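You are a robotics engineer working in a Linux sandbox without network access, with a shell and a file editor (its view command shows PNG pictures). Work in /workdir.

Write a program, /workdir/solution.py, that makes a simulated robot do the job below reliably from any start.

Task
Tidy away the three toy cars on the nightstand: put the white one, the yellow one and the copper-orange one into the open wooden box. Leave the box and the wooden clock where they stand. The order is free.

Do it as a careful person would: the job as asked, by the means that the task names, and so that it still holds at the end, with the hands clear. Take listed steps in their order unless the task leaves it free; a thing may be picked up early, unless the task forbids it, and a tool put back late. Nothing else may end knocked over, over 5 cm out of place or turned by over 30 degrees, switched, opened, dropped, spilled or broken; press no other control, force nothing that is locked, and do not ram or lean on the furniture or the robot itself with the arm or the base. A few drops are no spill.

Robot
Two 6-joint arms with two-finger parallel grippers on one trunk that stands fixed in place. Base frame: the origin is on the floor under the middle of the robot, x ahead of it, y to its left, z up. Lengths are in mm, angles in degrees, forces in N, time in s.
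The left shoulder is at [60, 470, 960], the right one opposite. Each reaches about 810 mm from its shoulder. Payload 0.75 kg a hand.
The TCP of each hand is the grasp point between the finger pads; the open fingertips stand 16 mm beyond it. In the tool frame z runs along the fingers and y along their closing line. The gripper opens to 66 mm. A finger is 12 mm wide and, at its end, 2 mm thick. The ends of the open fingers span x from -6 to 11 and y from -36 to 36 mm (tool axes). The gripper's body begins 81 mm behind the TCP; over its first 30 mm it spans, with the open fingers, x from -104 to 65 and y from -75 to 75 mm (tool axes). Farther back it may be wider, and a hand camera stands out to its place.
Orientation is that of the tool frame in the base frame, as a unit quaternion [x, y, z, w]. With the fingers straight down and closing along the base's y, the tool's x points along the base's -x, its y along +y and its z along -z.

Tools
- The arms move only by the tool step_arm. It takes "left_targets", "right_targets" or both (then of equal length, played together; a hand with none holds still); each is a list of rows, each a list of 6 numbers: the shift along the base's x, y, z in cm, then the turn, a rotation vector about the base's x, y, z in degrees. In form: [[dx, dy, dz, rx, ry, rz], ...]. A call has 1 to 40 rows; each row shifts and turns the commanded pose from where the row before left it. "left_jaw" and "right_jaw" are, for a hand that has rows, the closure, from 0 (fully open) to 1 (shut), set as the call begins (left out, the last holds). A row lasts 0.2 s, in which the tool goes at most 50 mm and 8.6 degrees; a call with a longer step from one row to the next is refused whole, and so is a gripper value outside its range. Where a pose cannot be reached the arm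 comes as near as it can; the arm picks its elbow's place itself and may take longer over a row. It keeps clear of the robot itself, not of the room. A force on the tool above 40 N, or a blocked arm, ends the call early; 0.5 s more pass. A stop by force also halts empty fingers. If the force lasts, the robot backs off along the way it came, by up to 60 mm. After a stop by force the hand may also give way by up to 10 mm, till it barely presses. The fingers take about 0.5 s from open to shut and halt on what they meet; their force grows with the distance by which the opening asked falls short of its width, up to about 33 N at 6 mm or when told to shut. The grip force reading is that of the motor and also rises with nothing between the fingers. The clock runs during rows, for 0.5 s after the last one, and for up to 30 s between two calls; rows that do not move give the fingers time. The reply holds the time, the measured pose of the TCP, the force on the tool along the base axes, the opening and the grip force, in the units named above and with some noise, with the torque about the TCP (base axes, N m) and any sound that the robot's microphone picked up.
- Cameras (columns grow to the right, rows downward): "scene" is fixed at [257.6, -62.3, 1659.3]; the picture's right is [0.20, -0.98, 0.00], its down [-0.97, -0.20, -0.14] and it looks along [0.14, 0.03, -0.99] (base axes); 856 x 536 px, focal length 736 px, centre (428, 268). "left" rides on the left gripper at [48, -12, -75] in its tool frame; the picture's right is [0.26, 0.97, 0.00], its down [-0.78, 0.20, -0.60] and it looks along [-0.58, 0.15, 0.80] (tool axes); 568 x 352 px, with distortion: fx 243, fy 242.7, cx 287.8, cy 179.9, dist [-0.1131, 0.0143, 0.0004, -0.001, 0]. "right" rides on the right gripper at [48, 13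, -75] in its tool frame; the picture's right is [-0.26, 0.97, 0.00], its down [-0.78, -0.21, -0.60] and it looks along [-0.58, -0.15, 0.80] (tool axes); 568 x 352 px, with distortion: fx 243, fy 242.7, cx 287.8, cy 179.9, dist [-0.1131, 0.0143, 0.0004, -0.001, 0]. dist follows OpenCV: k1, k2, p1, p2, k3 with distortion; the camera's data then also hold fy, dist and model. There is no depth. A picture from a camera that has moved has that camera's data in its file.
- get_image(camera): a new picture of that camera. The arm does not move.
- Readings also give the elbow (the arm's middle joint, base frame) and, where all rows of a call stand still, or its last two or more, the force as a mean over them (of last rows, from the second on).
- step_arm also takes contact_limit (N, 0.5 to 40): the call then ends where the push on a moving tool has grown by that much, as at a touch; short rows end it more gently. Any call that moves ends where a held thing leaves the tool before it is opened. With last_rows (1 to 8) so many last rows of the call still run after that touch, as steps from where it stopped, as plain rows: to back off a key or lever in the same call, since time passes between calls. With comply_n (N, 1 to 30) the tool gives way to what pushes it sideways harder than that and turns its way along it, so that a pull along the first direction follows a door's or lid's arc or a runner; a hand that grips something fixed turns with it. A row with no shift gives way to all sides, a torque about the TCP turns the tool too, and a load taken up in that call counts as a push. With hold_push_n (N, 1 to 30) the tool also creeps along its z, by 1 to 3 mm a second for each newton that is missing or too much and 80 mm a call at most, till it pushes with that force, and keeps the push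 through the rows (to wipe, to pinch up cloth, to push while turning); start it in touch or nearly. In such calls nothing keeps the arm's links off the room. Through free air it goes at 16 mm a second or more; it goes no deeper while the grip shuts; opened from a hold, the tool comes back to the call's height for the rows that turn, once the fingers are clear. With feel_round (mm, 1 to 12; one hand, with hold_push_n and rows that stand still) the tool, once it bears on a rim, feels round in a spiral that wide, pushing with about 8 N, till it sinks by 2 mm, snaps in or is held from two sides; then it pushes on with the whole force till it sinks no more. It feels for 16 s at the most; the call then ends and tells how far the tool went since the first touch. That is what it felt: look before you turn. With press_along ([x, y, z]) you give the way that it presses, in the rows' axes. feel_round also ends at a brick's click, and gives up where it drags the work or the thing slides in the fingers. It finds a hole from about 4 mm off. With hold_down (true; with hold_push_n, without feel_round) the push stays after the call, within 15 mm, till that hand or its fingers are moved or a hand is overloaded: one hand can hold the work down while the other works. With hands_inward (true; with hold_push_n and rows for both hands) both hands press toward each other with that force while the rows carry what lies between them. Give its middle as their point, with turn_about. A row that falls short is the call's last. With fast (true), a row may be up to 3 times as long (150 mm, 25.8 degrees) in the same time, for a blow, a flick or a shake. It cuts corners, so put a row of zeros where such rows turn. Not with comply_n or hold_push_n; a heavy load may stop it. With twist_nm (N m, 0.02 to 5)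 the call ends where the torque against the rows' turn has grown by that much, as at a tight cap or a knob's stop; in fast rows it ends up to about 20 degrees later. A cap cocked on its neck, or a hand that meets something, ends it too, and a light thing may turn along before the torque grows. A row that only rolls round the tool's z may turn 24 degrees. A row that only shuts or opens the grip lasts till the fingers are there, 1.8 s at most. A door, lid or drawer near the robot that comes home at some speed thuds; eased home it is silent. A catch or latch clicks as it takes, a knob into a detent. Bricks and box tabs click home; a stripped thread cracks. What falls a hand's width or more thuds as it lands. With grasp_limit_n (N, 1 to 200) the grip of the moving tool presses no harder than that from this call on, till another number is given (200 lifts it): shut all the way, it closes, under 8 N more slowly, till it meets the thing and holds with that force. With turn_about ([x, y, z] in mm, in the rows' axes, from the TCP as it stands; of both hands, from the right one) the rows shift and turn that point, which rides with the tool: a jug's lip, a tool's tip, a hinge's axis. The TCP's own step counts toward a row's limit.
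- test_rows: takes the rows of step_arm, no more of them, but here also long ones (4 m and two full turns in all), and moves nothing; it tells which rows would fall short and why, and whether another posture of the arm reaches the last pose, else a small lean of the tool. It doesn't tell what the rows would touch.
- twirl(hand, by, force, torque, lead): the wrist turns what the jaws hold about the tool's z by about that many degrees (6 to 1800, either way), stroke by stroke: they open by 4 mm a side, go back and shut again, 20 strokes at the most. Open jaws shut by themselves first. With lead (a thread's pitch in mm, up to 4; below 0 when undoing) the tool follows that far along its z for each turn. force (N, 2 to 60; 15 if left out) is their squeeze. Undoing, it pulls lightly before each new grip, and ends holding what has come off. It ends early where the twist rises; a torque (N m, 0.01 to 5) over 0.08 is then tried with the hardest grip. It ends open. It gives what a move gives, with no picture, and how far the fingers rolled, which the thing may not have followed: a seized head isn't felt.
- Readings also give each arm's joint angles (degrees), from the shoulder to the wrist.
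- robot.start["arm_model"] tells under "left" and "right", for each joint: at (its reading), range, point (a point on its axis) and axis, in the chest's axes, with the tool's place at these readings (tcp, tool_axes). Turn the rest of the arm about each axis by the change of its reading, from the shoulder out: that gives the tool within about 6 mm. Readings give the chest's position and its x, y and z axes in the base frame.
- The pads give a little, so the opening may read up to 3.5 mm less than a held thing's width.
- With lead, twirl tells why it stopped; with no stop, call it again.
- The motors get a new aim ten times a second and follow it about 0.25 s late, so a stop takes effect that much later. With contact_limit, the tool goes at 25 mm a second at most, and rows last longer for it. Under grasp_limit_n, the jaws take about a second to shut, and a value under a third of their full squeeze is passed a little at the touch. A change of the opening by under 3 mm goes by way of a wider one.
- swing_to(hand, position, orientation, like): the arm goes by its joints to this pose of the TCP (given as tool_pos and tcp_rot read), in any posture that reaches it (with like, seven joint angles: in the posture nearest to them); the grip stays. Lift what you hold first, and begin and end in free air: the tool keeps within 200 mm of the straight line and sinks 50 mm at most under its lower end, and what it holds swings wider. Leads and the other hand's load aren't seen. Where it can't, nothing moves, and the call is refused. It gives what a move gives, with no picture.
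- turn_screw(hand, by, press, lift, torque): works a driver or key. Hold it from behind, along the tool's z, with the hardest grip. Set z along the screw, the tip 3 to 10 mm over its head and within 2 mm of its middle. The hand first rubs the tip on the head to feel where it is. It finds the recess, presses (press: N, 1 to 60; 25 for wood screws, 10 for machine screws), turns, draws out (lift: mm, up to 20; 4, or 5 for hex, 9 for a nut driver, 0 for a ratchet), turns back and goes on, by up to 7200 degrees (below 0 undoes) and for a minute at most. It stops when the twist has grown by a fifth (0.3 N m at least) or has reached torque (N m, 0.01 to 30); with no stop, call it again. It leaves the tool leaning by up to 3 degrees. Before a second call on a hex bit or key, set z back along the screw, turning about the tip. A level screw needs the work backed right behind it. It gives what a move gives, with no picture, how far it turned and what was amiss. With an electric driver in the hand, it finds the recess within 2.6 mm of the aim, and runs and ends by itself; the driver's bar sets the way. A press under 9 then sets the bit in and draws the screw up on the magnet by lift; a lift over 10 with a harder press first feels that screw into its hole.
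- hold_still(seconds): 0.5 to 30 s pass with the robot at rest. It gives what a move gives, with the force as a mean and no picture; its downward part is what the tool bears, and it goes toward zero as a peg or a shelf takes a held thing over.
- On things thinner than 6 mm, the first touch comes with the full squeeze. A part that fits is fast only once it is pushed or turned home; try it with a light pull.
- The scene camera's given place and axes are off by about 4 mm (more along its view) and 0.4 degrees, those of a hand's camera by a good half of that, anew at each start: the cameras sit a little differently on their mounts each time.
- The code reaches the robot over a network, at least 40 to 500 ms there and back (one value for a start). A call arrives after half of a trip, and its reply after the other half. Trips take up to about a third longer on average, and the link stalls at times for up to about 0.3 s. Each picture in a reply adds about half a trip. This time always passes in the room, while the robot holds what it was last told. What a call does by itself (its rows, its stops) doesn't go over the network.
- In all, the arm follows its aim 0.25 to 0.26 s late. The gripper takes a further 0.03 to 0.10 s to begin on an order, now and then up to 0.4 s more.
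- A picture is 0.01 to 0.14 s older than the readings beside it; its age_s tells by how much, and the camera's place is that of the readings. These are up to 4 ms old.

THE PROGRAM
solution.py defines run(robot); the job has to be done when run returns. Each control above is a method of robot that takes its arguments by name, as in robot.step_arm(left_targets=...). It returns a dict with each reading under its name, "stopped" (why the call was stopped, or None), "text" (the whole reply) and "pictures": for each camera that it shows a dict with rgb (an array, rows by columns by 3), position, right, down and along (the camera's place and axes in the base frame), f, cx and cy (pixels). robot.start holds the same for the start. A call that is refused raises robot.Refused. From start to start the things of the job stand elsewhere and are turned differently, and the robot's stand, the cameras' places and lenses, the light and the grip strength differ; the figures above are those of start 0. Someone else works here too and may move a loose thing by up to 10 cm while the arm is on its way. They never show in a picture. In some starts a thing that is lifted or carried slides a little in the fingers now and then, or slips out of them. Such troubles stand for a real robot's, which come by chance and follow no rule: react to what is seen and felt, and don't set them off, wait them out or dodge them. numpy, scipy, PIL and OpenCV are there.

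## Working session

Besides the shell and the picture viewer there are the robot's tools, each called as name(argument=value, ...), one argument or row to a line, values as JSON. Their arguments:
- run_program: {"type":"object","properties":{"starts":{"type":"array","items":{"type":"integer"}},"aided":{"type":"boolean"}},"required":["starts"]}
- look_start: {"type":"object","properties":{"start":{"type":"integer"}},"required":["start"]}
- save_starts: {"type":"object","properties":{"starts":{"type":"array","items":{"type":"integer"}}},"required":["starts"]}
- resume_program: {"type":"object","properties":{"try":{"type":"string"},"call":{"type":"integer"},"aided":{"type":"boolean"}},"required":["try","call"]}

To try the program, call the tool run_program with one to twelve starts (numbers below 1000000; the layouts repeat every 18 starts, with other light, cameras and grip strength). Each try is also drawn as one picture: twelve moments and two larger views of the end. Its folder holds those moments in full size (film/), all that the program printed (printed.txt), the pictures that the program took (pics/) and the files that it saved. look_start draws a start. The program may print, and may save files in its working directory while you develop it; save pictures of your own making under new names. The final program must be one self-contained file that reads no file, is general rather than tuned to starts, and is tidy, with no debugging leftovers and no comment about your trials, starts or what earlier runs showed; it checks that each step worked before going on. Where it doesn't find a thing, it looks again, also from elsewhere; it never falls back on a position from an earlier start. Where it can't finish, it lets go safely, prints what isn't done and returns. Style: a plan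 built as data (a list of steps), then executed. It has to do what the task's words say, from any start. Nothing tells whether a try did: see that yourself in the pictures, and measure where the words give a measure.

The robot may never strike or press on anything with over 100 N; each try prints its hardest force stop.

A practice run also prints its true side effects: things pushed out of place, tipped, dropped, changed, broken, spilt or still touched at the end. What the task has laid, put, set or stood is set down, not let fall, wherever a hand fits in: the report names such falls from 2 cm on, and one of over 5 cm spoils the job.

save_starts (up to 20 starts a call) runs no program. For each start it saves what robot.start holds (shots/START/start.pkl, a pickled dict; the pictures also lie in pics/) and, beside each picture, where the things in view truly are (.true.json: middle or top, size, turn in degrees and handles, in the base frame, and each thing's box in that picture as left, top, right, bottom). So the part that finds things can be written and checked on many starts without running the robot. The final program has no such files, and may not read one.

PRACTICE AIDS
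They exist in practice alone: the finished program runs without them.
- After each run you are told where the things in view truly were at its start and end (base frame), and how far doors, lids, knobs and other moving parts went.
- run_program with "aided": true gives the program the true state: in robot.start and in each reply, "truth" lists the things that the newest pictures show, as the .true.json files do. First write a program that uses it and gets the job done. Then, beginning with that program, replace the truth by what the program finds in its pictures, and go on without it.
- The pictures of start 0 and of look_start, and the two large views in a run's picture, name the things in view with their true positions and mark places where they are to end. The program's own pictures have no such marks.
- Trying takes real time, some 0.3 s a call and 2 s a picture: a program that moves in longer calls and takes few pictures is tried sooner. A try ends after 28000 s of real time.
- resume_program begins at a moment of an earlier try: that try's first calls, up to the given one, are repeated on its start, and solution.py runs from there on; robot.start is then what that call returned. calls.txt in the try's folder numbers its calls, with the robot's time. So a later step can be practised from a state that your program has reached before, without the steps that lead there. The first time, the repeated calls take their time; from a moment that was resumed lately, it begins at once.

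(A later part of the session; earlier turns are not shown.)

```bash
        best = np.argmin(5 * self.space(hand).risk(postures, OPEN) + hiding + 2e-5 * ways)
        if ways[best] > 40:
            self.travel(hand, hand.arm.tool(postures[best]), insist=True)
        hand.goal = hand.refuge = None

    def look(self):
        """Find what the scene camera shows, and note where it cannot see."""
        if not self.room_known:
            self.find_room()
        if not self.room_known:
            raise Hitch("the nightstand is not to be seen")
        world, view = self.world, self.view("scene")
        self.missing = self.spot(view, {"box", "clock", *PAINTS}) - self.done
        if self.unseen is not None:
            self.missing -= {"clock"}
        points = world.parked(world.on_stand(20, -10), 0)[:, :3, 3]
        shown = view.read(blurred(view.clear, 12 * view.scale(points[0])), view.pixels(points))
        need = 1.1 - shown * world.shows(view.eye, points)
        for name in self.missing & set(world.cars):
            need += 3 * (length(points - world.cars[name][:3, 3]) < 60)
            if name not in world.boxed_cars():
                del world.cars[name]
        self.unseen = points, need

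    def peek(self, hand, tool):
        """Search for the missing things with a hand's camera."""
        hand.set_gap(OPEN)
        self.travel(hand, tool)
        self.missing = self.spot(self.view(hand.name), self.missing)

    # -- taking a car

    def reach(self, hand, move):
        hand.goal = move.grip
        hand.set_gap(PICK_GAP)
        self.travel(hand, move.grip @ shift(0, 0, -STANDOFF))
        hand.refuge = hand.tool

    def choose_grip(self, hand, move):
        """Look at the car, and choose the grip anew for where it is seen."""
        pose, roll = self.sight(hand, move.car)
        self.align(self.world.cars[move.car], pose)
        self.note_car(move.car, pose, roll)
        tools, costs = grips(self.space(hand, move.car), pose)
        costs += pitch_cost(TILTS - move.rest.tilts)[:, None]
        costs += 0.003 * length((hand.arm.joints(tools) - hand.arm.joints(move.grip)) * MM_PER_DEGREE)
        best = np.unravel_index(costs.argmin(), costs.shape)
        if costs[best] > min(move.cost + 0.8, TOO_COSTLY):
            raise Hitch(f"the {hand.name} hand has no good grip on the {move.car} car")
        move.tilt, move.grip = TILTS[best[0]], tools[best]

    def close_in(self, hand, move):
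        """Come near the car, and correct until the camera shows it in line with the fingers."""
        self.travel(hand, move.grip @ shift(0, 0, -NEAR), landing=True)
        for _ in range(3):
            hand.settle(move.grip @ shift(0, 0, -NEAR), 2.5)
            before, (pose, roll) = self.world.cars[move.car], self.sight(hand, move.car)
            self.note_car(move.car, pose, roll)
            pose = pose @ turn(2, 180 * (pose[:3, 0] @ before[:3, 0] < 0))
            if apart(pose, before) > MORE_DRIFT or abs(wrap(yaw_of(pose) - yaw_of(before))) > 12:
                raise Hitch(f"the {move.car} car has moved")
            move.grip = pose @ inverse(before) @ move.grip
            if np.all(np.abs(local(move.grip, hand.tool[:3, 3])[:2]) < 5):
                return
        raise Hitch(f"the {hand.name} hand does not come to rest over the {move.car} car")

    def grip(self, hand, move):
        """Feel down for the nightstand with the car between the fingers, and shut them."""
        hand.settle(move.grip @ shift(0, 0, -11), 2.5)
        hand.touch(move.grip[:3, 2], 22)
        if hand.tool[2, 3] - move.grip[2, 3] > 10:
            raise Hitch(f"the {hand.name} hand met something above the {move.car} car")
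        hand.set_gap(0.0)
        if not THINNEST_HOLD < hand.gap < THICKEST_HOLD:
            raise Hitch(f"the {hand.name} hand did not get hold of the {move.car} car")
        pose = self.world.cars[move.car]
        hand.car, hand.load = move.car, load_at(move.tilt) @ turn(2, 180 * (pose[:3, 0] @ move.grip[:3, 0] > 0))
        hand.way_back = replace(move, rest=Rests(pose, move.grip, move.grip @ shift(0, 0, -STANDOFF), move.tilt, 0.0))

    def lift(self, hand):
        hand.settle(shift(0, 0, 20) @ hand.tool, 5.0)

    # -- leaving a car

    def carry(self, hand, move):
        hand.goal, hand.refuge = move.rest.tools, None
        self.travel(hand, move.rest.hovers)
        hand.refuge = hand.tool

    def check_load(self, hand):
        self.sight_load(hand, self.view(hand.name))

    def choose_place(self, hand, move):
        """Look at the held car and into the box, and choose the place anew for what is seen."""
        for _ in range(3):
            view = self.view(hand.name)
            self.sight_load(hand, view)
            self.sight_box(view)
            tilt, slide = tilt_and_slide(hand.load)
            rests = box_rests(self.spaces(hand.car), self.cars_to_come(), slide)[hand.name]
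            detours = length((hand.arm.joints(rests.hovers) - hand.aim) * MM_PER_DEGREE)
            costs = rests.costs_after(tilt) + 0.001 * detours
            if costs.min(initial=np.inf) > min(move.cost + 0.8, TOO_COSTLY):
                break
            move.rest = rests[costs.argmin()]
            self.carry(hand, move)
            if detours[costs.argmin()] < 150:
                return
        raise Hitch(f"the {hand.name} hand finds no good place in the box")

    def set_down(self, hand, move):
        """Lower the car until it touches."""
        wheels = place(move.rest.tools @ hand.load, combinations((-30, 30), (-14, 14), [-CAR[2]]))
        landed = shift(0, 0, max(footing(move.rest.spots)[2] - wheels[:, 2].min(), 0)) @ move.rest.tools
        self.travel(hand, shift(0, 0, 13) @ landed, landing=True)
        hand.settle(shift(0, 0, 13) @ landed, 3.0)
        if not hand.touch(-UP, 32) or hand.tool[2, 3] - landed[2, 3] > 10:
            raise Hitch(f"the {hand.car} car did not come to stand where it should")

    def lower(self, hand):
        """Lower the car straight down onto whatever is below it."""
        hand.touch(-UP, hand.tool[2, 3] - TOP)

    def let_go(self, hand):
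        name, pose, hand.car, hand.load = hand.car, hand.tool @ hand.load, None, None
        self.world.cars[name] = self.world.parked(pose[:3, 3], yaw_of(pose))
        hand.set_gap(max(RELEASE_GAP, hand.gap + 10))
        self.lift(hand)
        if hand.refuge is not None:
            self.travel(hand, hand.refuge, name, landing=True, insist=True)

    def confirm(self, hand, move):
        """See that the car stands where it was set down."""
        self.note_car(move.car, *self.sight(hand, move.car))

    def draw_back(self, hand):
        """After trouble: give up the hand's goal, and go back to where it last had room."""
        goal, refuge, hand.goal, hand.refuge, self.aligned = hand.goal, hand.refuge, None, None, False
        if goal is not None:
            hand.failures.append(hand.arm.joints(goal))
        if refuge is not None:
            if not hand.car:
                hand.set_gap(max(hand.gap, RELEASE_GAP))
            self.travel(hand, refuge, landing=True, insist=True)


# ---------------------------------------------------------------- the plans

MOST_PLANS, MOST_HITCHES = 45, 14


def viewpoint(space, own_view, points, need):
    """The clear pose of the tool from which its camera shows most of what is needed, and which points it shows."""
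    low, high = (-STAND[0] - 40, -STAND[1], 90, -180, -45, -20), (STAND[0], STAND[1], 260, 180, 45, 20)
    x, y, z, yaw, tilt, roll = np.random.default_rng(0).uniform(low, high, (4000, 6)).T
    tools = space.world.stand @ standing(x, y, z, yaw) @ turn(0, roll) @ turn(1, -tilt) @ FINGERS_DOWN
    inner = cv2.erode(own_view.clear, np.ones((41, 41)), borderValue=0)
    best = None, np.zeros(len(points), bool), 0.0
    for tool in tools[space.rate([tools], OPEN) < 0.04][:400]:
        eye, seen = (tool @ own_view.pose)[:3, 3], local(tool, points)
        shown = (own_view.read(inner, own_view.pixels(seen)) > 0.5) & own_view.sees(seen)
        shown &= (length(points - eye) < 400) & (unit(eye - points)[:, 2] > 0.55)
        if shown @ need > best[-1]:
            shown &= space.world.shows(eye, points)
            best = surest([best, (tool, shown, shown @ need)])
    return best


def search_plan(job):
    """The steps of one look from elsewhere; none if no such look would show much that is new."""
    points, need = job.unseen
    hand, tool, shown, gain = surest([(hand, *viewpoint(job.space(hand), hand.own_view, points, need))
                                      for hand in job.hands.values()])
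    need[shown] = 0
    return [(Job.peek, hand, tool), (Job.park, hand)] if gain > 2 else []


def choose_move(job):
    """The best next move, straight into the box or by way of a handier place; None if there is none."""
    world = job.world
    options = {(car, name): grips(job.space(hand, car), pose) for name, hand in job.hands.items()
               for car, pose in world.cars.items() if car not in world.boxed_cars()}
    if world.box is None or not options:
        return None
    in_box = box_rests(job.spaces(), job.cars_to_come())
    moves = [best_move(options, in_box)]
    if moves[0] is None or moves[0].cost > RELAY_COST:
        moves.append(best_move(options, relay_rests(job.spaces(), in_box)))
    return min(filter(None, moves), key=lambda move: move.cost, default=None)


def move_plan(job):
    """The steps that move one car; none if no car is left that can be moved."""
    move = choose_move(job)
    if move is None:
        return []
    hand = job.hands[move.hand]
    return [(Job.reach, hand, move),
            (Job.choose_grip, hand, move),
            (Job.close_in, hand, move),
            (Job.grip, hand, move),
            (Job.lift, hand),
            (Job.carry, hand, move),
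            (Job.choose_place, hand, move) if job.world.in_box(move.rest.spots[:3, 3]) else (Job.check_load, hand),
            (Job.set_down, hand, move),
            (Job.let_go, hand),
            (Job.confirm, hand, move),
            (Job.park, hand),
            (Job.look,)]


def recovery_plan(job, hitches_in_a_row):
    """The steps back to empty, parked hands. A held car goes back where it was taken, or failing that straight down."""
    plan = [(Job.draw_back, hand) for hand in job.hands.values()]
    for hand in job.hands.values():
        if hand.car and hitches_in_a_row < 3:
            plan += [(Job.carry, hand, hand.way_back), (Job.check_load, hand), (Job.set_down, hand, hand.way_back)]
        elif hand.car:
            plan += [(Job.lower, hand)]
        plan += [(Job.let_go, hand)] if hand.car else []
    return plan + [(Job.park, hand) for hand in job.hands.values()] + [(Job.look,)]


def execute(job, plan):
    """Take the steps of a plan in their order; tells whether all of them worked."""
    try:
        for action, *arguments in plan:
            action(job, *arguments)
    except (Hitch, job.robot.Refused) as hitch:
        print(f"Trouble: {hitch}")
        return False
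    return True


def run(robot):
    job = Job(robot)
    plan = [(Job.find_room,), *[(Job.park, hand) for hand in job.hands.values()], (Job.find_room,), (Job.look,)]
    hitches = 0
    for _ in range(MOST_PLANS):
        for hitches_in_a_row in range(1, 6):
            if execute(job, plan):
                break
            hitches += 1
            plan = recovery_plan(job, hitches_in_a_row)
        else:
            break
        plan = job.missing and search_plan(job) or move_plan(job)
        if not plan or hitches >= MOST_HITCHES:
            break
    left = [name for name in PAINTS if name not in job.done]
    print(f"Not done: not seen in the box: the {' and the '.join(left)} car." if left else "All three cars are in the box.")
EOF
python - <<'EOF'
def sub(p,*pairs):
    s=open(p).read()
    for a,b in pairs:
        assert s.count(a)==1,(p,a,s.count(a))
        s=s.replace(a,b)
    open(p,'w').write(s)
sub('/workdir/parts/p1.py',("import dataclass, field","import dataclass, field, replace"))
sub('/workdir/parts/p4.py',('''def wood_colour(view, world):
    """The colour of the nightstand's top in this picture, or None if too little of it shows."""''','''def wood_colour(view, world, known=None):
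    """The colour of the nightstand's top in this picture, or the known one if too little of it shows."""'''),
('''    return np.median(view.read(view.colour, pixels), 0) if len(pixels) > 150 else None
''','''    if len(pixels) > 150:
        return np.median(view.read(view.colour, pixels), 0)
    return np.median(view.colour, (0, 1)) if known is None else known
'''))
EOF
cat > dev/hook.py <<'EOF'


# ======== DEV ONLY ========
import pickle as _pk, time as _tm, traceback as _tb
cv2.setNumThreads(1)
_LOG = []; _OUT = []; _T0 = _tm.time(); _STATE = {'n': 0, 't': 0, 'truth': None}
def _p(*a):
    _OUT.append(f"[{_STATE['n']:3d} {_STATE['t']:4.0f}s {_tm.time()-_T0:4.0f}r] " + ' '.join(str(x) for x in a))
def _f(P):
    return 'None' if P is None else f"({P[0,3]:.0f},{P[1,3]:.0f},{P[2,3]:.0f}|{yaw_of(P):.0f})"
def _true(P, key):
    T = [t for t in (_STATE['truth'] or []) if key in t['name']]
    if T and P is not None: return min(T, key=lambda t: np.hypot(*(P[:2, 3] - t['centre'][:2])))
def _err(P, key):
    t = _true(P, key)
    return '' if not t else f"err({P[0,3]-t['centre'][0]:.0f},{P[1,3]-t['centre'][1]:.0f}|{wrap(yaw_of(P)-t['yaw']-90*(key=='clock'),180):.0f})"
class _Robot:
    def __init__(s, r):
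        s.r = r; s.start = r.start; s.Refused = r.Refused; _LOG.append(('start', {}, r.start)); _STATE['truth'] = r.start.get('truth')
    def __getattr__(s, name):
        def call(**kw):
            rep = getattr(s.r, name)(**kw); _STATE['n'] += 1; _STATE['t'] = rep.get('t', _STATE['t'])
            if name == 'get_image': _STATE['truth'] = rep.get('truth')
            job = _STATE.get('job')
            extra = dict(step=_STATE.get('step'))
            if name == 'get_image' and job is not None:
                extra.update(world=None if job.world is None else _pk.loads(_pk.dumps(vars(job.world))), drift=job.drift,
                             hands={n: dict(tool=h.tool, gap=h.gap, car=h.car, load=h.load, joints=h.joints) for n, h in job.hands.items()})
            _LOG.append((name, dict(kw, **extra), rep))
            if rep.get('stopped'): _p('STOPPED', rep['stopped'])
            if 'sound' in rep.get('text', '').lower(): _p('SOUND', [l for l in rep['text'].split('\n') if 'sound' in l.lower()])
            return rep
        return call
def _wrap(owner, name, after):
    g = globals(); fn = g[name] if owner is None else getattr(owner, name)
    def w(*a, **k):
        t = _tm.time(); r = fn(*a, **k); after(r, a, k, _tm.time() - t); return r
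    w.__name__ = name
    if owner is None: g[name] = w
    else: setattr(owner, name, w)
def _clr(sp, q, gap, load=None):
    m, r = sp.arm.balls(q, gap)
    if load is not None: m = np.concatenate([m, place(sp.arm.tool(q) @ load, CAR_BALLS[:, :3])], -2); r = np.r_[r, [14] * 4]
    D = [(f(local(P, m)) - r).min() for P, f, _ in sp.obstacles]
    if sp.world.box is None: D.insert(1, 999)
    return f"L{D[0]:.0f} B{D[1]:.0f} K{D[3]:.0f} C{min(D[6:-5]+[999]):.0f} o{min([D[2]]+D[4:6]+D[-5:]):.0f} J{joint_room(q).min():.0f}"
_wrap(None, 'find_room', lambda r, a, k, t: _p(f' room {_f(r[0].lamp)} {_err(r[0].lamp,"pend")} stand {_f(r[0].stand)} {r[1]:.2f}'))
_wrap(None, 'find_box', lambda r, a, k, t: _p(f' box {_f(r[0])} {_err(r[0],"box")} {r[1]:.2f}'))
_wrap(None, 'find_clock', lambda r, a, k, t: _p(f' clock {_f(r[0])} {_err(r[0],"clock")} {r[1]:.2f}'))
_wrap(None, 'find_cars', lambda r, a, k, t: _p(f' cars r{a[5]}', *[f'{n[0]} {_f(c)} {_err(c,"toy")} {s:.2f};' for n, (c, s) in r.items()]))
_wrap(Job, 'sight', lambda r, a, k, t: _p(f' sighted {_f(r[0])} {_err(r[0],"toy")} in tool', local(a[1].tool, r[0][:3, 3]).round(1)))
_wrap(None, 'settle_box', lambda r, a, k, t: _p(f' sighted box {_f(r[0])} {_err(r[0],"box")} rims', np.round(r[1], 2), 'moved', (r[0] - a[1])[:3, 3].round()))
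_wrap(Job, 'align', lambda r, a, k, t: _p('  drift', a[0].drift[:2].round()))
_sc = settle_car
def settle_car(view, world, name, pose, roll, spread, blurs):
    r = _sc(view, world, name, pose, roll, spread, blurs)
    if len(spread) == 5:
        d = inverse(pose) @ r[0]; _p(f'  load {r[1]:.2f} moved', d[:3, 3].round(1), f'pitch {np.degrees(np.arcsin(-d[2,0])):.0f}', _err(r[0], 'toy'))
    return r
_wrap(Space, 'route', lambda r, a, k, t: _p(f' route {a[0].arm.name[0]} {"ok" if r[1] else "BAD"} {_clr(a[0], r[0], a[3], a[4])} peak {a[0].risk(r[0], *a[3:]).max():.2f} to {a[0].arm.tool(r[0][-1])[:3,3].round()}'))
_wrap(Hand, 'follow', lambda r, a, k, t: _p('   off', (a[0].tool - a[0].arm.tool(a[1][-1]))[:3, 3].round(1), (a[0].joints - a[1][-1]).round(1), 'gap', a[0].gap))
def _touch(r, a, k, t):
    n = a[0].name; z = []
    for name, kw, rep in _LOG[::-1]:
        if name != 'step_arm' or len(kw[n + '_targets']) != 1: break
        z.append((np.dot(rep[n + '_tool_pos'], a[1]), rep[n + '_force'][2]))
    z = np.array(z[::-1]); _p('   touch', r, 'z', a[0].tool[2, 3], 'steps', np.diff(z[:, 0]).round(1), 'Fz', z[:, 1].round(0))
_wrap(Hand, 'touch', _touch)
_wrap(Hand, 'set_gap', lambda r, a, k, t: _p('   gap', a[1], '->', a[0].gap))
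_wrap(None, 'choose_move', lambda r, a, k, t: _p('MOVE', r and f'{r.car} {r.hand} cost {r.cost:.2f} tilt {r.tilt:.0f}->{r.rest.tilts:.0f} grip {_f(r.grip)} rest {_f(r.rest.spots)} {"BOX" if a[0].world.in_box(r.rest.spots[:3,3]) else "relay"}'))
def _placed(r, a, k, t):
    job, hand, move = a; c = _true(job.world.cars[move.car], 'toy'); b = _true(job.world.box, 'box')
    if c and b and move.car in job.done:
        B = standing(*b['centre'], b['yaw']); B = B @ turn(2, 180 * (B[:3, 0] @ job.world.box[:3, 0] < 0)); want = local(job.world.box, move.rest.spots[:3, 3])[:2]
        _p('  PLACED wanted', want.round(), 'error', (local(B, np.array(c['centre']))[:2] - want).round(1), 'yaw', round(wrap(c['yaw'] - yaw_of(move.rest.spots), 180)))
_wrap(Job, 'confirm', _placed)
_execute = execute
def execute(job, plan):
    _STATE['job'] = job
    def steps():
        for action, *arguments in plan:
            _STATE['step'] = action.__name__
            _p(action.__name__, *[f'gripz {x.grip[2,3]:.1f} restz {x.rest.tools[2,3]:.1f} tilt {x.tilt:.0f}->{x.rest.tilts:.0f} cost {x.rest.costs:.2f}' for x in arguments if isinstance(x, Move) and action.__name__ in ('grip', 'set_down')])
            yield action, *arguments
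    return _execute(job, steps())
_print = print
def print(*a):
    _p('PRINT', *a); _print(*a)
_run = run
def run(robot):
    np.set_printoptions(suppress=True, linewidth=200)
    try:
        _run(_Robot(robot))
    except Exception:
        _p(_tb.format_exc()); _print(_tb.format_exc()[-1500:])
    finally:
        _p('end'); open('trace.txt', 'w').write('\n'.join(_OUT) + '\n'); _pk.dump(_LOG, open('log.pkl', 'wb'))
EOF
dev/build.sh dev; python -m pyflakes solution.py 2>&1 | head
```

```text
1610 lines
python3.13: No module named pyflakes
```

run_program(
  starts=[0,13],
  aided=true,
)

```text
start 0: the program ran to its end; ended at 361 s after 161 calls; force stops 0; side effects: none; picture: runs/007_start0/film.png
truly, at the start (base frame, mm): toy car middle [396.0, 11.0, 703.0], turned -129.0 degrees; wooden box middle [441.0, -136.0, 724.0], turned 80.0 degrees; toy car middle [485.0, 61.0, 703.0], turned 144.0 degrees; toy car middle [486.0, -292.0, 703.0], turned -104.0 degrees; cage pendant middle [520.0, -130.0, 1248.0], turned -90.0 degrees; front wheel middle [383.0, -5.0, 697.0], turned to 0.0 degrees (shut 0.0, open 360.0); rear wheel middle [409.0, 27.0, 697.0], turned to 0.0 degrees (shut 0.0, open 360.0); front wheel middle [468.0, 73.0, 697.0], turned to -0.0 degrees (shut 0.0, open 360.0); rear wheel middle [502.0, 49.0, 697.0], turned to -0.0 degrees (shut 0.0, open 360.0); rear wheel middle [491.0, -272.0, 697.0], turned to 0.0 degrees (shut 0.0, open 360.0)
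truly, at the end (base frame, mm): toy car middle [445.0, -140.0, 711.0], turned -108.0 degrees; wooden box middle [441.0, -136.0, 724.0], turned 80.0 degrees; toy car middle [499.0, -145.0, 711.0], turned 87.0 degrees; toy car middle [390.0, -124.0, 711.0], turned -107.0 degrees; wooden clock middle [603.0, -372.0, 791.0], turned -90.0 degrees; front wheel middle [384.0, -144.0, 705.0], turned to 24.0 degrees (shut 0.0, open 360.0); front wheel middle [439.0, -160.0, 705.0], turned to -12.4 degrees (shut 0.0, open 360.0); rear wheel middle [497.0, -166.0, 705.0], turned to -1.2 degrees (shut 0.0, open 360.0)
truly, parts that move: front wheel turns from 0 (shut) to 360 (open) degrees: 0 at the start, -7.1 to 0 on the way, -7.1 at the end; rear wheel turns from 0 (shut) to 360 (open) degrees: 0 at the start, 0 to 0 on the way, 0 at the end; front wheel turns from 0 (shut) to 360 (open) degrees: -0 at the start, -0 to -0 on the way, -0 at the end; rear wheel turns from 0 (shut) to 360 (open) degrees: -0 at the start, -0 to -0 on the way, -0 at the end; rear wheel turns from 0 (shut) to 360 (open) degrees: 0 at the start, 0 to 0 on the way, 0 at the end; front wheel turns from 0 (shut) to 360 (open) degrees: 0 at the start, 0 to 24 on the way, 24 at the end; rear wheel turns from 0 (shut) to 360 (open) degrees: 0 at the start, -119.7 to 0 on the way, -1.2 at the end; front wheel turns from 0 (shut) to 360 (open) degrees: 0 at the start, 0 to 0 on the way, 0 at the end
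All three cars are in the box.

start 13: the program ran to its end; ended at 664 s after 271 calls; force stops 1, the hardest at 40 N; side effects: none; picture: runs/007_start13/film.png
truly, at the start (base frame, mm): toy car middle [327.0, 43.0, 703.0], turned 123.0 degrees; wooden box middle [460.0, -86.0, 724.0], turned -94.0 degrees; toy car middle [432.0, 40.0, 703.0], turned -51.0 degrees; toy car middle [479.0, -428.0, 703.0], turned -105.0 degrees; wooden clock middle [616.0, -335.0, 791.0], turned -90.0 degrees; rear wheel middle [419.0, 56.0, 697.0], turned to -0.0 degrees (shut 0.0, open 360.0); front wheel middle [445.0, 24.0, 697.0], turned to -0.0 degrees (shut 0.0, open 360.0); front wheel middle [315.0, 60.0, 697.0], turned to 0.0 degrees (shut 0.0, open 360.0); rear wheel middle [339.0, 25.0, 697.0], turned to 0.0 degrees (shut 0.0, open 360.0); rear wheel middle [484.0, -408.0, 697.0], turned to 0.0 degrees (shut 0.0, open 360.0); front wheel middle [474.0, -448.0, 697.0], turned to 0.0 degrees (shut 0.0, open 360.0); cage pendant middle [470.0, -130.0, 1248.0], turned -90.0 degrees
truly, at the end (base frame, mm): toy car middle [484.0, -69.0, 711.0], turned 16.0 degrees; wooden box middle [459.0, -90.0, 724.0], turned -95.0 degrees; toy car middle [515.0, -126.0, 711.0], turned -35.0 degrees; toy car middle [410.0, -105.0, 711.0], turned 172.0 degrees; wooden clock middle [616.0, -335.0, 791.0], turned -90.0 degrees
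truly, parts that move: rear wheel turns from 0 (shut) to 360 (open) degrees: -0 at the start, -0 to -0 on the way, -0 at the end; front wheel turns from 0 (shut) to 360 (open) degrees: -0 at the start, -0 to -0 on the way, -0 at the end; front wheel turns from 0 (shut) to 360 (open) degrees: 0 at the start, 0 to 0 on the way, 0 at the end; rear wheel turns from 0 (shut) to 360 (open) degrees: 0 at the start, 0 to 0 on the way, 0 at the end; rear wheel turns from 0 (shut) to 360 (open) degrees: 0 at the start, 0 to 0 on the way, 0 at the end; front wheel turns from 0 (shut) to 360 (open) degrees: 0 at the start, 0 to 0 on the way, 0 at the end; front wheel turns from 0 (shut) to 360 (open) degrees: -644.6 at the start, -644.6 to -644.6 on the way, -644.6 at the end; rear wheel turns from 0 (shut) to 360 (open) degrees: -642.9 at the start, -642.9 to -642.9 on the way, -642.9 at the end
Trouble: the right arm was stopped: stopped in row 1 (right hand): the force on the tool passed its limit at 40 N (the readings are from after the stop); the commanded pose is now the measured one
Trouble: the copper car slipped out of the fingers
Trouble: the copper car is not where it should be
All three cars are in the box.
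```

```bash
cd /workdir; cat runs/007_start0/trace.txt | cut -c1-170
```

```text
[  0    0s    0r] find_room
[  1    0s    7r]  room (518,-129,0|15) err(-2,1|-75) stand (509,-175,691|0) 0.23
[  1    0s    7r] park
[  1    0s    7r]  route l ok L34 B999 K224 C999 o15 J2 peak 0.32 to [290. 387. 964.]
[  3   12s   17r]    off [ 0.2  0.3 -1.4] [ 0.   0.4 -0.1  0.   0.1  0. ] gap 65.7
[  3   12s   17r] park
[  3   12s   18r]  route r ok L1 B999 K273 C999 o179 J7 peak 0.93 to [ 281. -389. 1027.]
[  5   19s   24r]    off [-0.7  0.3  1. ] [ 0.  -0.2 -0.   0.1  0.1 -0. ] gap 66.3
[  5   19s   24r] find_room
[  6   19s   31r]  room (518,-129,0|15) err(-2,1|-75) stand (509,-174,691|0) 0.26
[  6   19s   31r] look
[  7   19s   37r]  box (437,-132,691|80) err(-4,4|-0) 0.32
[  7   19s   38r]  clock (599,-371,791|4) err(-4,1|4) 0.45
[  7   19s   41r]  cars r0 w (393,17,701|-129) err(-3,6|0) 0.75; y (485,-287,701|-102) err(-1,5|2) 0.73; c (484,66,701|145) err(-1,5|1) 0.65;
[  7   19s   47r] MOVE yellow right cost 0.48 tilt -20->-17 grip (484,-290,708|63) rest (427,-124,709|-92) BOX
[  7   19s   47r] reach
[  8   36s   57r]    gap 50.0 -> 49.8
[  8   36s   58r]  route r ok L118 B78 K35 C38 o139 J15 peak 0.02 to [ 474. -308.  764.]
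[ 10   42s   63r]    off [ 0.1  1.1 -2. ] [ 0.   0.5 -0.5  0.2  0.4 -0.4] gap 49.8
[ 10   42s   63r] choose_grip
[ 11   42s   67r]  cars r0 y (489,-292,701|-104) err(3,-0|-0) 0.87;
[ 11   42s   67r]  sighted (490,-292,704|-104) err(4,0|-0) in tool [-1.   7.2 61.7]
[ 11   42s   67r]   drift [ 5. -5.]
[ 11   42s   67r] close_in
[ 11   42s   68r]  route r ok L116 B62 K31 C8 o173 J12 peak 0.08 to [ 484. -301.  734.]
[ 12   46s   72r]    off [-0.7 -1.   0. ] [-0.1 -0.1  0.4  0.5 -0.2 -0.4] gap 49.8
[ 13   46s   74r]  cars r0 y (489,-292,701|-104) err(3,-0|-0) 0.86;
[ 13   46s   74r]  sighted (489,-292,703|-104) err(3,-0|-0) in tool [ 0.4 -0.1 32.4]
[ 13   46s   74r] grip gripz 710.5 restz 716.2 tilt -20->-17 cost 0.34
[ 14   49s   77r]    off [ 1.  -0.5 -0.2] [-0.1  0.   0.1  0.7 -0.4 -0.7] gap 49.8
[ 22   56s   86r]    touch True z 707.2 steps [ 2.5  2.9  3.6  2.4  0.5  0.2 -0. ] Fz [ 7.  7.  8.  8.  8. 18. 26. 10.]
[ 23   58s   88r]    gap 0.0 -> 26.6
[ 23   58s   88r] lift
[ 24   60s   91r]    off [3.2 1.9 1.2] [ 0.1  0.1 -0.6 -0.2  0.1  0.2] gap 26.5
[ 24   60s   91r] carry
[ 24   60s   92r]  route r ok L62 B30 K22 C111 o140 J3 peak 0.16 to [ 427. -126.  801.]
[ 26   66s  100r]    off [-2.2 -1.1 -0.1] [ 0.1 -0.3  0.6  0.7 -0.4 -0.4] gap 26.5
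[ 26   66s  100r] choose_place
[ 27   66s  103r]   load 0.73 moved [ 3.   2.1 -0.7] pitch 7 err(4,0|0)
[ 27   66s  103r]  sighted box (444,-136,692|79) err(3,0|-1) rims [0.34 0.27 0.3 ] moved [2. 0. 1.]
[ 27   66s  103r]   drift [ 7. -4.]
[ 27   66s  109r]  route r ok L66 B36 K147 C108 o116 J3 peak 0.02 to [ 391. -125.  805.]
[ 28   75s  118r]    off [2.  0.8 0.5] [-0.1  0.2 -0.4  0.   0.2 -0.4] gap 26.5
[ 28   75s  118r] set_down gripz 710.5 restz 719.9 tilt -20->-9 cost 0.32
[ 28   75s  120r]  route r ok L37 B21 K155 C69 o102 J6 peak 0.06 to [ 391. -125.  736.]
[ 30   81s  128r]    off [-0.2 -0.9 -0.2] [ 0.  -0.1  0.3 -0.2 -0.3 -0.1] gap 26.5
[ 38   89s  139r]    touch True z 720.5 steps [ 2.5  3.4  3.3  1.8  1.   0.7 -0.1] Fz [ 6.  7.  7.  7.  6.  9. 12.  5.]
[ 38   89s  139r] let_go
[ 39   91s  142r]    gap 39.0 -> 39.7
[ 40   92s  143r]    off [2.6 2.2 1.8] [-0.   0.  -0.5  0.1  0.  -0.1] gap 39.7
[ 40   92s  145r]  route r ok L31 B19 K151 C83 o118 J5 peak 0.09 to [ 393. -124.  805.]
[ 41   97s  149r]    off [-1.5 -0.8 -1.1] [ 0.   0.   0.  -1.3  0.2  1. ] gap 39.7
[ 41   97s  149r] confirm
[ 42   97s  151r]  cars r0 y (393,-124,709|-107) err(3,0|-0) 0.84;
[ 42   97s  151r]  sighted (394,-124,715|-108) err(4,0|-1) in tool [-48.8   2.9  74.3]
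[ 42   97s  151r]   PLACED wanted [-0. 56.] error [ 3.3 -3.8] yaw 5
[ 42   97s  151r] park
[ 42   97s  153r]  route r ok L73 B40 K160 C63 o99 J7 peak 0.00 to [ 301. -427.  964.]
[ 44  104s  160r]    off [-0.9  1.6 -0.3] [ 0.3  0.2 -0.1  0.1  0.3  0.3] gap 39.7
[ 44  104s  160r] look
[ 45  104s  164r]  box (443,-136,691|80) err(2,-0|-0) 0.31
[ 45  104s  164r]  clock (608,-375,791|1) err(5,-3|1) 0.48
[ 45  104s  167r]  cars r0 w (399,13,701|-129) err(3,2|0) 0.75; y (394,-123,709|-105) err(4,1|2) 0.66; c (490,62,701|145) err(5,1|1) 0.65;
[ 45  104s  173r] MOVE white right cost 0.37 tilt -10->-14 grip (398,12,710|45) rest (443,-139,709|-99) BOX
[ 45  104s  173r] reach
[ 46  117s  182r]    gap 50.0 -> 50.4
[ 46  117s  183r]  route r ok L77 B39 K167 C44 o62 J7 peak 0.00 to [386.  10. 769.]
[ 50  133s  198r]    off [ 0.6 -0.4 -1.5] [-0.1 -0.1  0.6 -0.1 -0.8  0.4] gap 50.4
[ 50  133s  198r] choose_grip
[ 51  133s  200r]  cars r0 w (398,11,701|-130) err(2,-0|-1) 0.73;
[ 51  133s  201r]  sighted (397,10,702|-129) err(1,-1|-0) in tool [-3.5 -0.  66. ]
[ 51  133s  201r]   drift [ 5. -7.]
[ 51  133s  201r] close_in
[ 51  133s  202r]  route r ok L77 B26 K301 C13 o89 J7 peak 0.02 to [391.   9. 735.]
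[ 52  136s  204r]    off [0.8 0.8 0.7] [ 0.1  0.  -0.1 -0.3 -0.1  0.1] gap 50.4
[ 53  136s  206r]  cars r0 w (397,10,701|-130) err(1,-1|-1) 0.68;
[ 53  136s  207r]  sighted (398,10,702|-130) err(2,-1|-1) in tool [-1.6 -0.2 34. ]
[ 53  136s  207r] grip gripz 711.7 restz 717.2 tilt -10->-14 cost 0.22
[ 54  139s  209r]    off [-1.6 -0.7  0.7] [ 0.1 -0.3  0.4  0.1  0.1  0.2] gap 50.4
[ 61  146s  216r]    touch True z 709.7 steps [2.9 2.8 2.7 1.5 0.  0. ] Fz [ 8.  7.  8.  7. 11. 11.  5.]
[ 62  147s  218r]    gap 0.0 -> 26.9
[ 62  147s  218r] lift
[ 63  149s  220r]    off [1.5 0.2 0.4] [-0.1  0.3 -0.8  0.   0.6  0.1] gap 26.9
[ 63  149s  220r] carry
[ 63  149s  222r]  route r ok L38 B28 K126 C28 o70 J6 peak 0.10 to [ 442. -140.  802.]
[ 68  167s  244r]    off [0.7 1.1 0.7] [ 0.1  0.  -0.1  0.2 -0.2 -0.1] gap 26.6
[ 68  167s  244r] choose_place
[ 69  167s  247r]   load 0.74 moved [ 1.4  2.2 -3.1] pitch 1 err(3,0|-1)
[ 69  167s  247r]  sighted box (443,-136,693|79) err(2,0|-1) rims [0.38 0.25 0.25] moved [2. 3. 1.]
[ 69  167s  247r]   drift [ 7. -4.]
[ 69  167s  253r]  route r ok L39 B26 K140 C47 o136 J5 peak 0.05 to [ 442. -141.  803.]
[ 70  176s  263r]    off [-2.4 -1.  -0.2] [ 0.  -0.2  0.2  0.3  0.5 -0.5] gap 26.6
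[ 70  176s  263r] set_down gripz 711.7 restz 718.5 tilt -10->-12 cost 0.23
[ 70  176s  264r]  route r ok L39 B18 K140 C19 o139 J5 peak 0.05 to [ 442. -141.  736.]
[ 71  180s  268r]    off [ 1.5 -0.4 -1.4] [-0.1  0.3 -0.2 -0.2 -0.3  0.3] gap 26.3
[ 79  187s  279r]    touch True z 720.1 steps [ 2.7  0.8  3.6  4.   1.1 -0.2  0. ] Fz [ 4.  6.  5.  6.  5.  8. 10.  1.]
[ 79  187s  279r] let_go
[ 80  189s  281r]    gap 39.0 -> 39.4
[ 81  190s  282r]    off [3.2 2.1 3.9] [-0.1 -0.2 -0.5  0.4  0.1 -0.6] gap 39.4
[ 82  192s  284r]    off [-3.  -1.5 -1.2] [ 0.1 -0.2  0.6 -0.2 -0.1  0.2] gap 39.4
[ 82  192s  285r]  route r ok L39 B24 K139 C17 o132 J5 peak 0.05 to [ 439. -142.  803.]
[ 83  195s  288r]    off [-0.6 -1.1 -1.3] [-0.   0.1  0.1 -0.1  0.1 -0.2] gap 39.4
[ 83  195s  288r] confirm
[ 84  195s  290r]  cars r0 w (448,-139,709|-109) err(3,1|-1) 0.89;
[ 84  195s  291r]  sighted (448,-140,711|-109) err(3,0|-1) in tool [-29.2  -7.7  86.5]
[ 84  195s  291r]   PLACED wanted [-5.  0.] error [ 2.1 -5. ] yaw 3
[ 84  195s  291r] park
[ 84  195s  292r]  route r ok L40 B27 K127 C63 o117 J8 peak 0.04 to [ 301. -427.  964.]
[ 86  203s  298r]    off [-2.   1.   0.9] [ 0.6  0.  -0.2 -0.3  0.8  0.8] gap 39.4
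[ 86  203s  298r] look
[ 87  203s  301r]  box (443,-136,691|80) err(2,0|-0) 0.30
[ 87  203s  302r]  clock (608,-375,791|0) err(5,-3|0) 0.48
[ 87  203s  305r]  cars r0 w (450,-139,709|-108) err(5,1|0) 0.84; y (394,-122,709|-105) err(4,2|2) 0.66; c (490,62,701|145) err(5,1|1) 0.65;
[ 87  203s  309r] MOVE copper left cost 0.40 tilt 10->10 grip (489,63,708|145) rest (395,39,701|-160) relay
[ 87  203s  309r] reach
[ 88  214s  317r]    gap 50.0 -> 50.0
[ 88  214s  317r]  route l ok L109 B103 K316 C42 o134 J14 peak 0.00 to [481.  69. 767.]
[ 90  220s  323r]    off [ 1.2  0.1 -0.2] [ 0.1  0.1 -0.2 -0.1 -0.1  0.2] gap 50.0
[ 90  220s  323r] choose_grip
[ 91  220s  325r]  cars r0 c (485,57,701|147) err(0,-4|3) 0.73;
[ 91  220s  326r]  sighted (484,57,704|147) err(-1,-4|3) in tool [ 2.6 -7.9 63.6]
[ 91  220s  326r]   drift [ 1. -9.]
[ 91  220s  326r] close_in
[ 91  220s  326r]  route l ok L112 B90 K312 C12 o143 J10 peak 0.04 to [480.  61. 734.]
[ 92  224s  329r]    off [ 0.3 -0.7  0.2] [-0.1  0.  -0.1  0.1 -0.1 -0.4] gap 50.0
[ 93  224s  331r]  cars r0 c (486,60,701|147) err(1,-1|3) 0.77;
[ 93  224s  331r]  sighted (486,60,701|147) err(1,-1|3) in tool [ 0.8  3.2 33.6]
[ 93  224s  331r] grip gripz 707.8 restz 707.8 tilt 10->10 cost 0.40
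[ 94  227s  333r]    off [0.2 0.3 0.4] [ 0.1 -0.2  0.2 -0.2 -0.2  0.4] gap 50.0
[ 99  231s  337r]    touch True z 712.0 steps [2.3 0.4 0.8 0. ] Fz [ 7.  7. 11. 13.  6.]
[100  233s  339r]    gap 0.0 -> 26.3
[100  233s  339r] lift
[101  235s  341r]    off [ 2.8 -1.2  1.8] [ 0.   0.2 -0.7  0.3  0.1 -0.3] gap 26.3
[101  235s  341r] carry
[101  235s  342r]  route l ok L88 B54 K268 C94 o134 J8 peak 0.07 to [406.  43. 767.]
[103  242s  349r]    off [-0.3 -0.1 -0.4] [-0.1 -0.3  0.6  0.3 -0.6  0.1] gap 26.4
[103  242s  349r] check_load
[104  242s  351r]   load 0.58 moved [ 2.6 -0.5 -4.2] pitch -2 err(-4,-5|2)
[104  242s  351r] set_down gripz 707.8 restz 707.8 tilt 10->10 cost 0.40
[104  242s  352r]  route l ok L92 B65 K315 C103 o117 J7 peak 0.01 to [396.  39. 726.]
[105  244s  355r]    off [-0.7  0.2 -2.7] [-0.   0.4 -0.3  0.   0.2  0.1] gap 26.4
[109  248s  359r]    touch True z 718.0 steps [ 1.5  0.2 -0.1] Fz [6. 6. 8. 6.]
[109  248s  359r] let_go
[110  250s  360r]    gap 39.0 -> 39.6
[111  251s  362r]    off [ 3.3 -2.8  3.8] [ 0.   0.1 -1.   0.1  0.3 -0.4] gap 39.6
[112  252s  362r]    off [-2.1  2.7 -2.7] [-0.  -0.2  1.   0.1 -0.4  0.4] gap 39.6
[112  252s  363r]  route l ok L92 B62 K317 C102 o116 J8 peak 0.00 to [405.  43. 766.]
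[113  254s  364r]    off [ 0.7  0.1 -1.1] [ 0.1  0.3 -0.4 -0.2  0.2  0. ] gap 39.6
[113  254s  364r] confirm
[114  254s  367r]  cars r0 c (394,32,701|19) err(-8,-11|2) 0.82;
[114  254s  367r]  sighted (396,34,706|19) err(-6,-9|2) in tool [-2.4  5.3 60.7]
[114  254s  367r] park
[114  254s  367r]  route l ok L92 B76 K317 C33 o133 J11 peak 0.00 to [290. 387. 964.]
[116  262s  374r]    off [-0.2  1.1 -0.8] [ 0.3 -0.1  0.2 -0.1 -0.2  0.1] gap 39.6
[116  262s  374r] look
[117  262s  377r]  box (438,-140,691|80) err(-3,-4|-0) 0.31
[117  262s  378r]  clock (602,-380,791|0) err(-1,-8|0) 0.48
[117  262s  381r]  cars r0 w (444,-143,709|-108) err(-1,-3|0) 0.84; y (388,-127,709|-105) err(-2,-3|2) 0.66; c (398,39,701|18) err(-4,-4|1) 0.70;
[117  262s  386r] MOVE copper right cost 0.27 tilt -20->-16 grip (395,38,708|18) rest (493,-142,709|-106) BOX
[117  262s  386r] reach
[118  273s  394r]    gap 50.0 -> 50.2
[118  273s  396r]  route r ok L85 B39 K155 C39 o48 J14 peak 0.00 to [376.  32. 764.]
[122  288s  414r]    off [-1.2 -1.1  1.9] [ 0.1 -0.5  0.7 -0.1 -0.2  0.3] gap 50.2
[122  288s  414r] choose_grip
[123  288s  417r]  cars r0 c (401,40,701|16) err(-1,-3|-1) 0.84;
[123  288s  417r]  sighted (401,39,702|17) err(-1,-4|-0) in tool [ 4.  -0.1 70.4]
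[123  288s  417r]   drift [ 4. -8.]
[123  288s  417r] close_in
[123  288s  418r]  route r ok L104 B37 K325 C11 o47 J8 peak 0.04 to [391.  36. 731.]
[124  291s  421r]    off [ 1.5  0.8 -0.3] [-0.2  0.2 -0.2  0.2 -0.2 -0.2] gap 50.2
[125  291s  424r]  cars r0 c (402,40,701|16) err(-0,-3|-1) 0.85;
[125  291s  425r]  sighted (401,40,701|17) err(-1,-3|-0) in tool [-1.1  0.3 31.1]
[125  291s  425r] grip gripz 708.5 restz 717.2 tilt -20->-16 cost 0.25
[126  294s  428r]    off [-1.5 -1.4 -0. ] [ 0.1 -0.2  0.3 -0.2  0.3  0.5] gap 50.2
[133  300s  437r]    touch True z 706.3 steps [2.6 4.  3.3 0.9 0.8 0. ] Fz [ 8.  8.  7.  8.  9. 12.  3.]
[134  302s  440r]    gap 0.0 -> 26.3
[134  302s  440r] lift
[135  304s  442r]    off [2.  4.5 3.5] [ 0.   0.  -0.7 -0.  -0.4 -0.2] gap 26.3
[136  305s  444r]    off [-0.9 -1.2 -0.9] [-0.   0.1 -0.1  0.2  0.4 -0.3] gap 26.3
[136  305s  444r] carry
[136  305s  446r]  route r ok L30 B24 K104 C21 o71 J0 peak 0.24 to [ 492. -145.  802.]
[141  322s  474r]    off [ 1.5 -0.9 -0.6] [-0.1  0.2 -0.2 -0.3 -0.1 -0. ] gap 26.3
[141  322s  474r] choose_place
[142  322s  477r]   load 0.50 moved [-3.6 -1.8 -2.5] pitch -8 err(2,-2|-1)
[142  322s  477r]  sighted box (443,-136,693|79) err(2,0|-1) rims [0.25 0.32] moved [2. 4. 1.]
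[142  322s  477r]   drift [ 6. -4.]
[142  322s  482r]  route r ok L23 B21 K88 C35 o176 J0 peak 0.18 to [ 496. -148.  805.]
[143  330s  493r]    off [-0.5 -0.7 -0.1] [-0.2 -0.   0.1  0.9  0.3 -1.3] gap 26.3
[143  330s  493r] set_down gripz 708.5 restz 719.7 tilt -20->-18 cost 0.25
[143  330s  495r]  route r ok L24 B18 K81 C14 o156 J4 peak 0.15 to [ 496. -148.  738.]
[144  335s  502r]    off [ 0.2 -0.7  1. ] [ 0.2 -0.3  0.3 -0.9 -0.4  1. ] gap 26.3
[152  342s  514r]    touch True z 721.4 steps [ 1.8  3.2  4.4  3.1  2.2  0.1 -0.1] Fz [ 4.  5.  7.  6.  7.  6. 10.  4.]
[152  342s  514r] let_go
[153  345s  517r]    gap 39.0 -> 39.2
[154  346s  519r]    off [3.2 2.4 4.3] [-0.  -0.2 -0.6  0.2  0.1  0.4] gap 39.2
[155  347s  520r]    off [-3.4 -2.1 -1.5] [-0.  -0.2  0.6  0.   0.2 -0.4] gap 39.2
[155  347s  522r]  route r ok L24 B14 K82 C8 o158 J6 peak 0.18 to [ 496. -149.  805.]
[157  353s  529r]    off [-1.7  1.3 -0.5] [ 0.3 -0.   0.  -1.  -0.   1.1] gap 39.2
[157  353s  529r] confirm
[158  353s  531r]  cars r0 c (501,-147,709|86) err(2,-2|-1) 0.71;
[158  353s  532r]  sighted (501,-147,711|86) err(2,-2|-1) in tool [-41.7 -21.8  80.5]
[158  353s  532r]   PLACED wanted [ -3. -56.] error [ 4.1 -3. ] yaw 2
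[158  353s  532r] park
[158  353s  532r]  route r ok L24 B25 K66 C62 o146 J6 peak 0.15 to [ 304. -470.  964.]
[160  361s  541r]    off [-1.2 -0.6  1.8] [-0.1 -0.1 -0.2 -0.   0.7 -0.4] gap 39.2
[160  361s  541r] look
[161  361s  545r]  box (443,-136,691|80) err(2,0|-0) 0.29
[161  361s  546r]  clock (607,-375,791|1) err(4,-3|1) 0.48
[161  361s  548r]  cars r0 w (449,-139,709|-108) err(4,1|0) 0.85; y (393,-123,709|-105) err(3,1|2) 0.67; c (503,-146,709|87) err(4,-1|-0) 0.45;
[161  361s  548r] MOVE None
[161  361s  548r] PRINT All three cars are in the box.
[161  361s  548r] end
```

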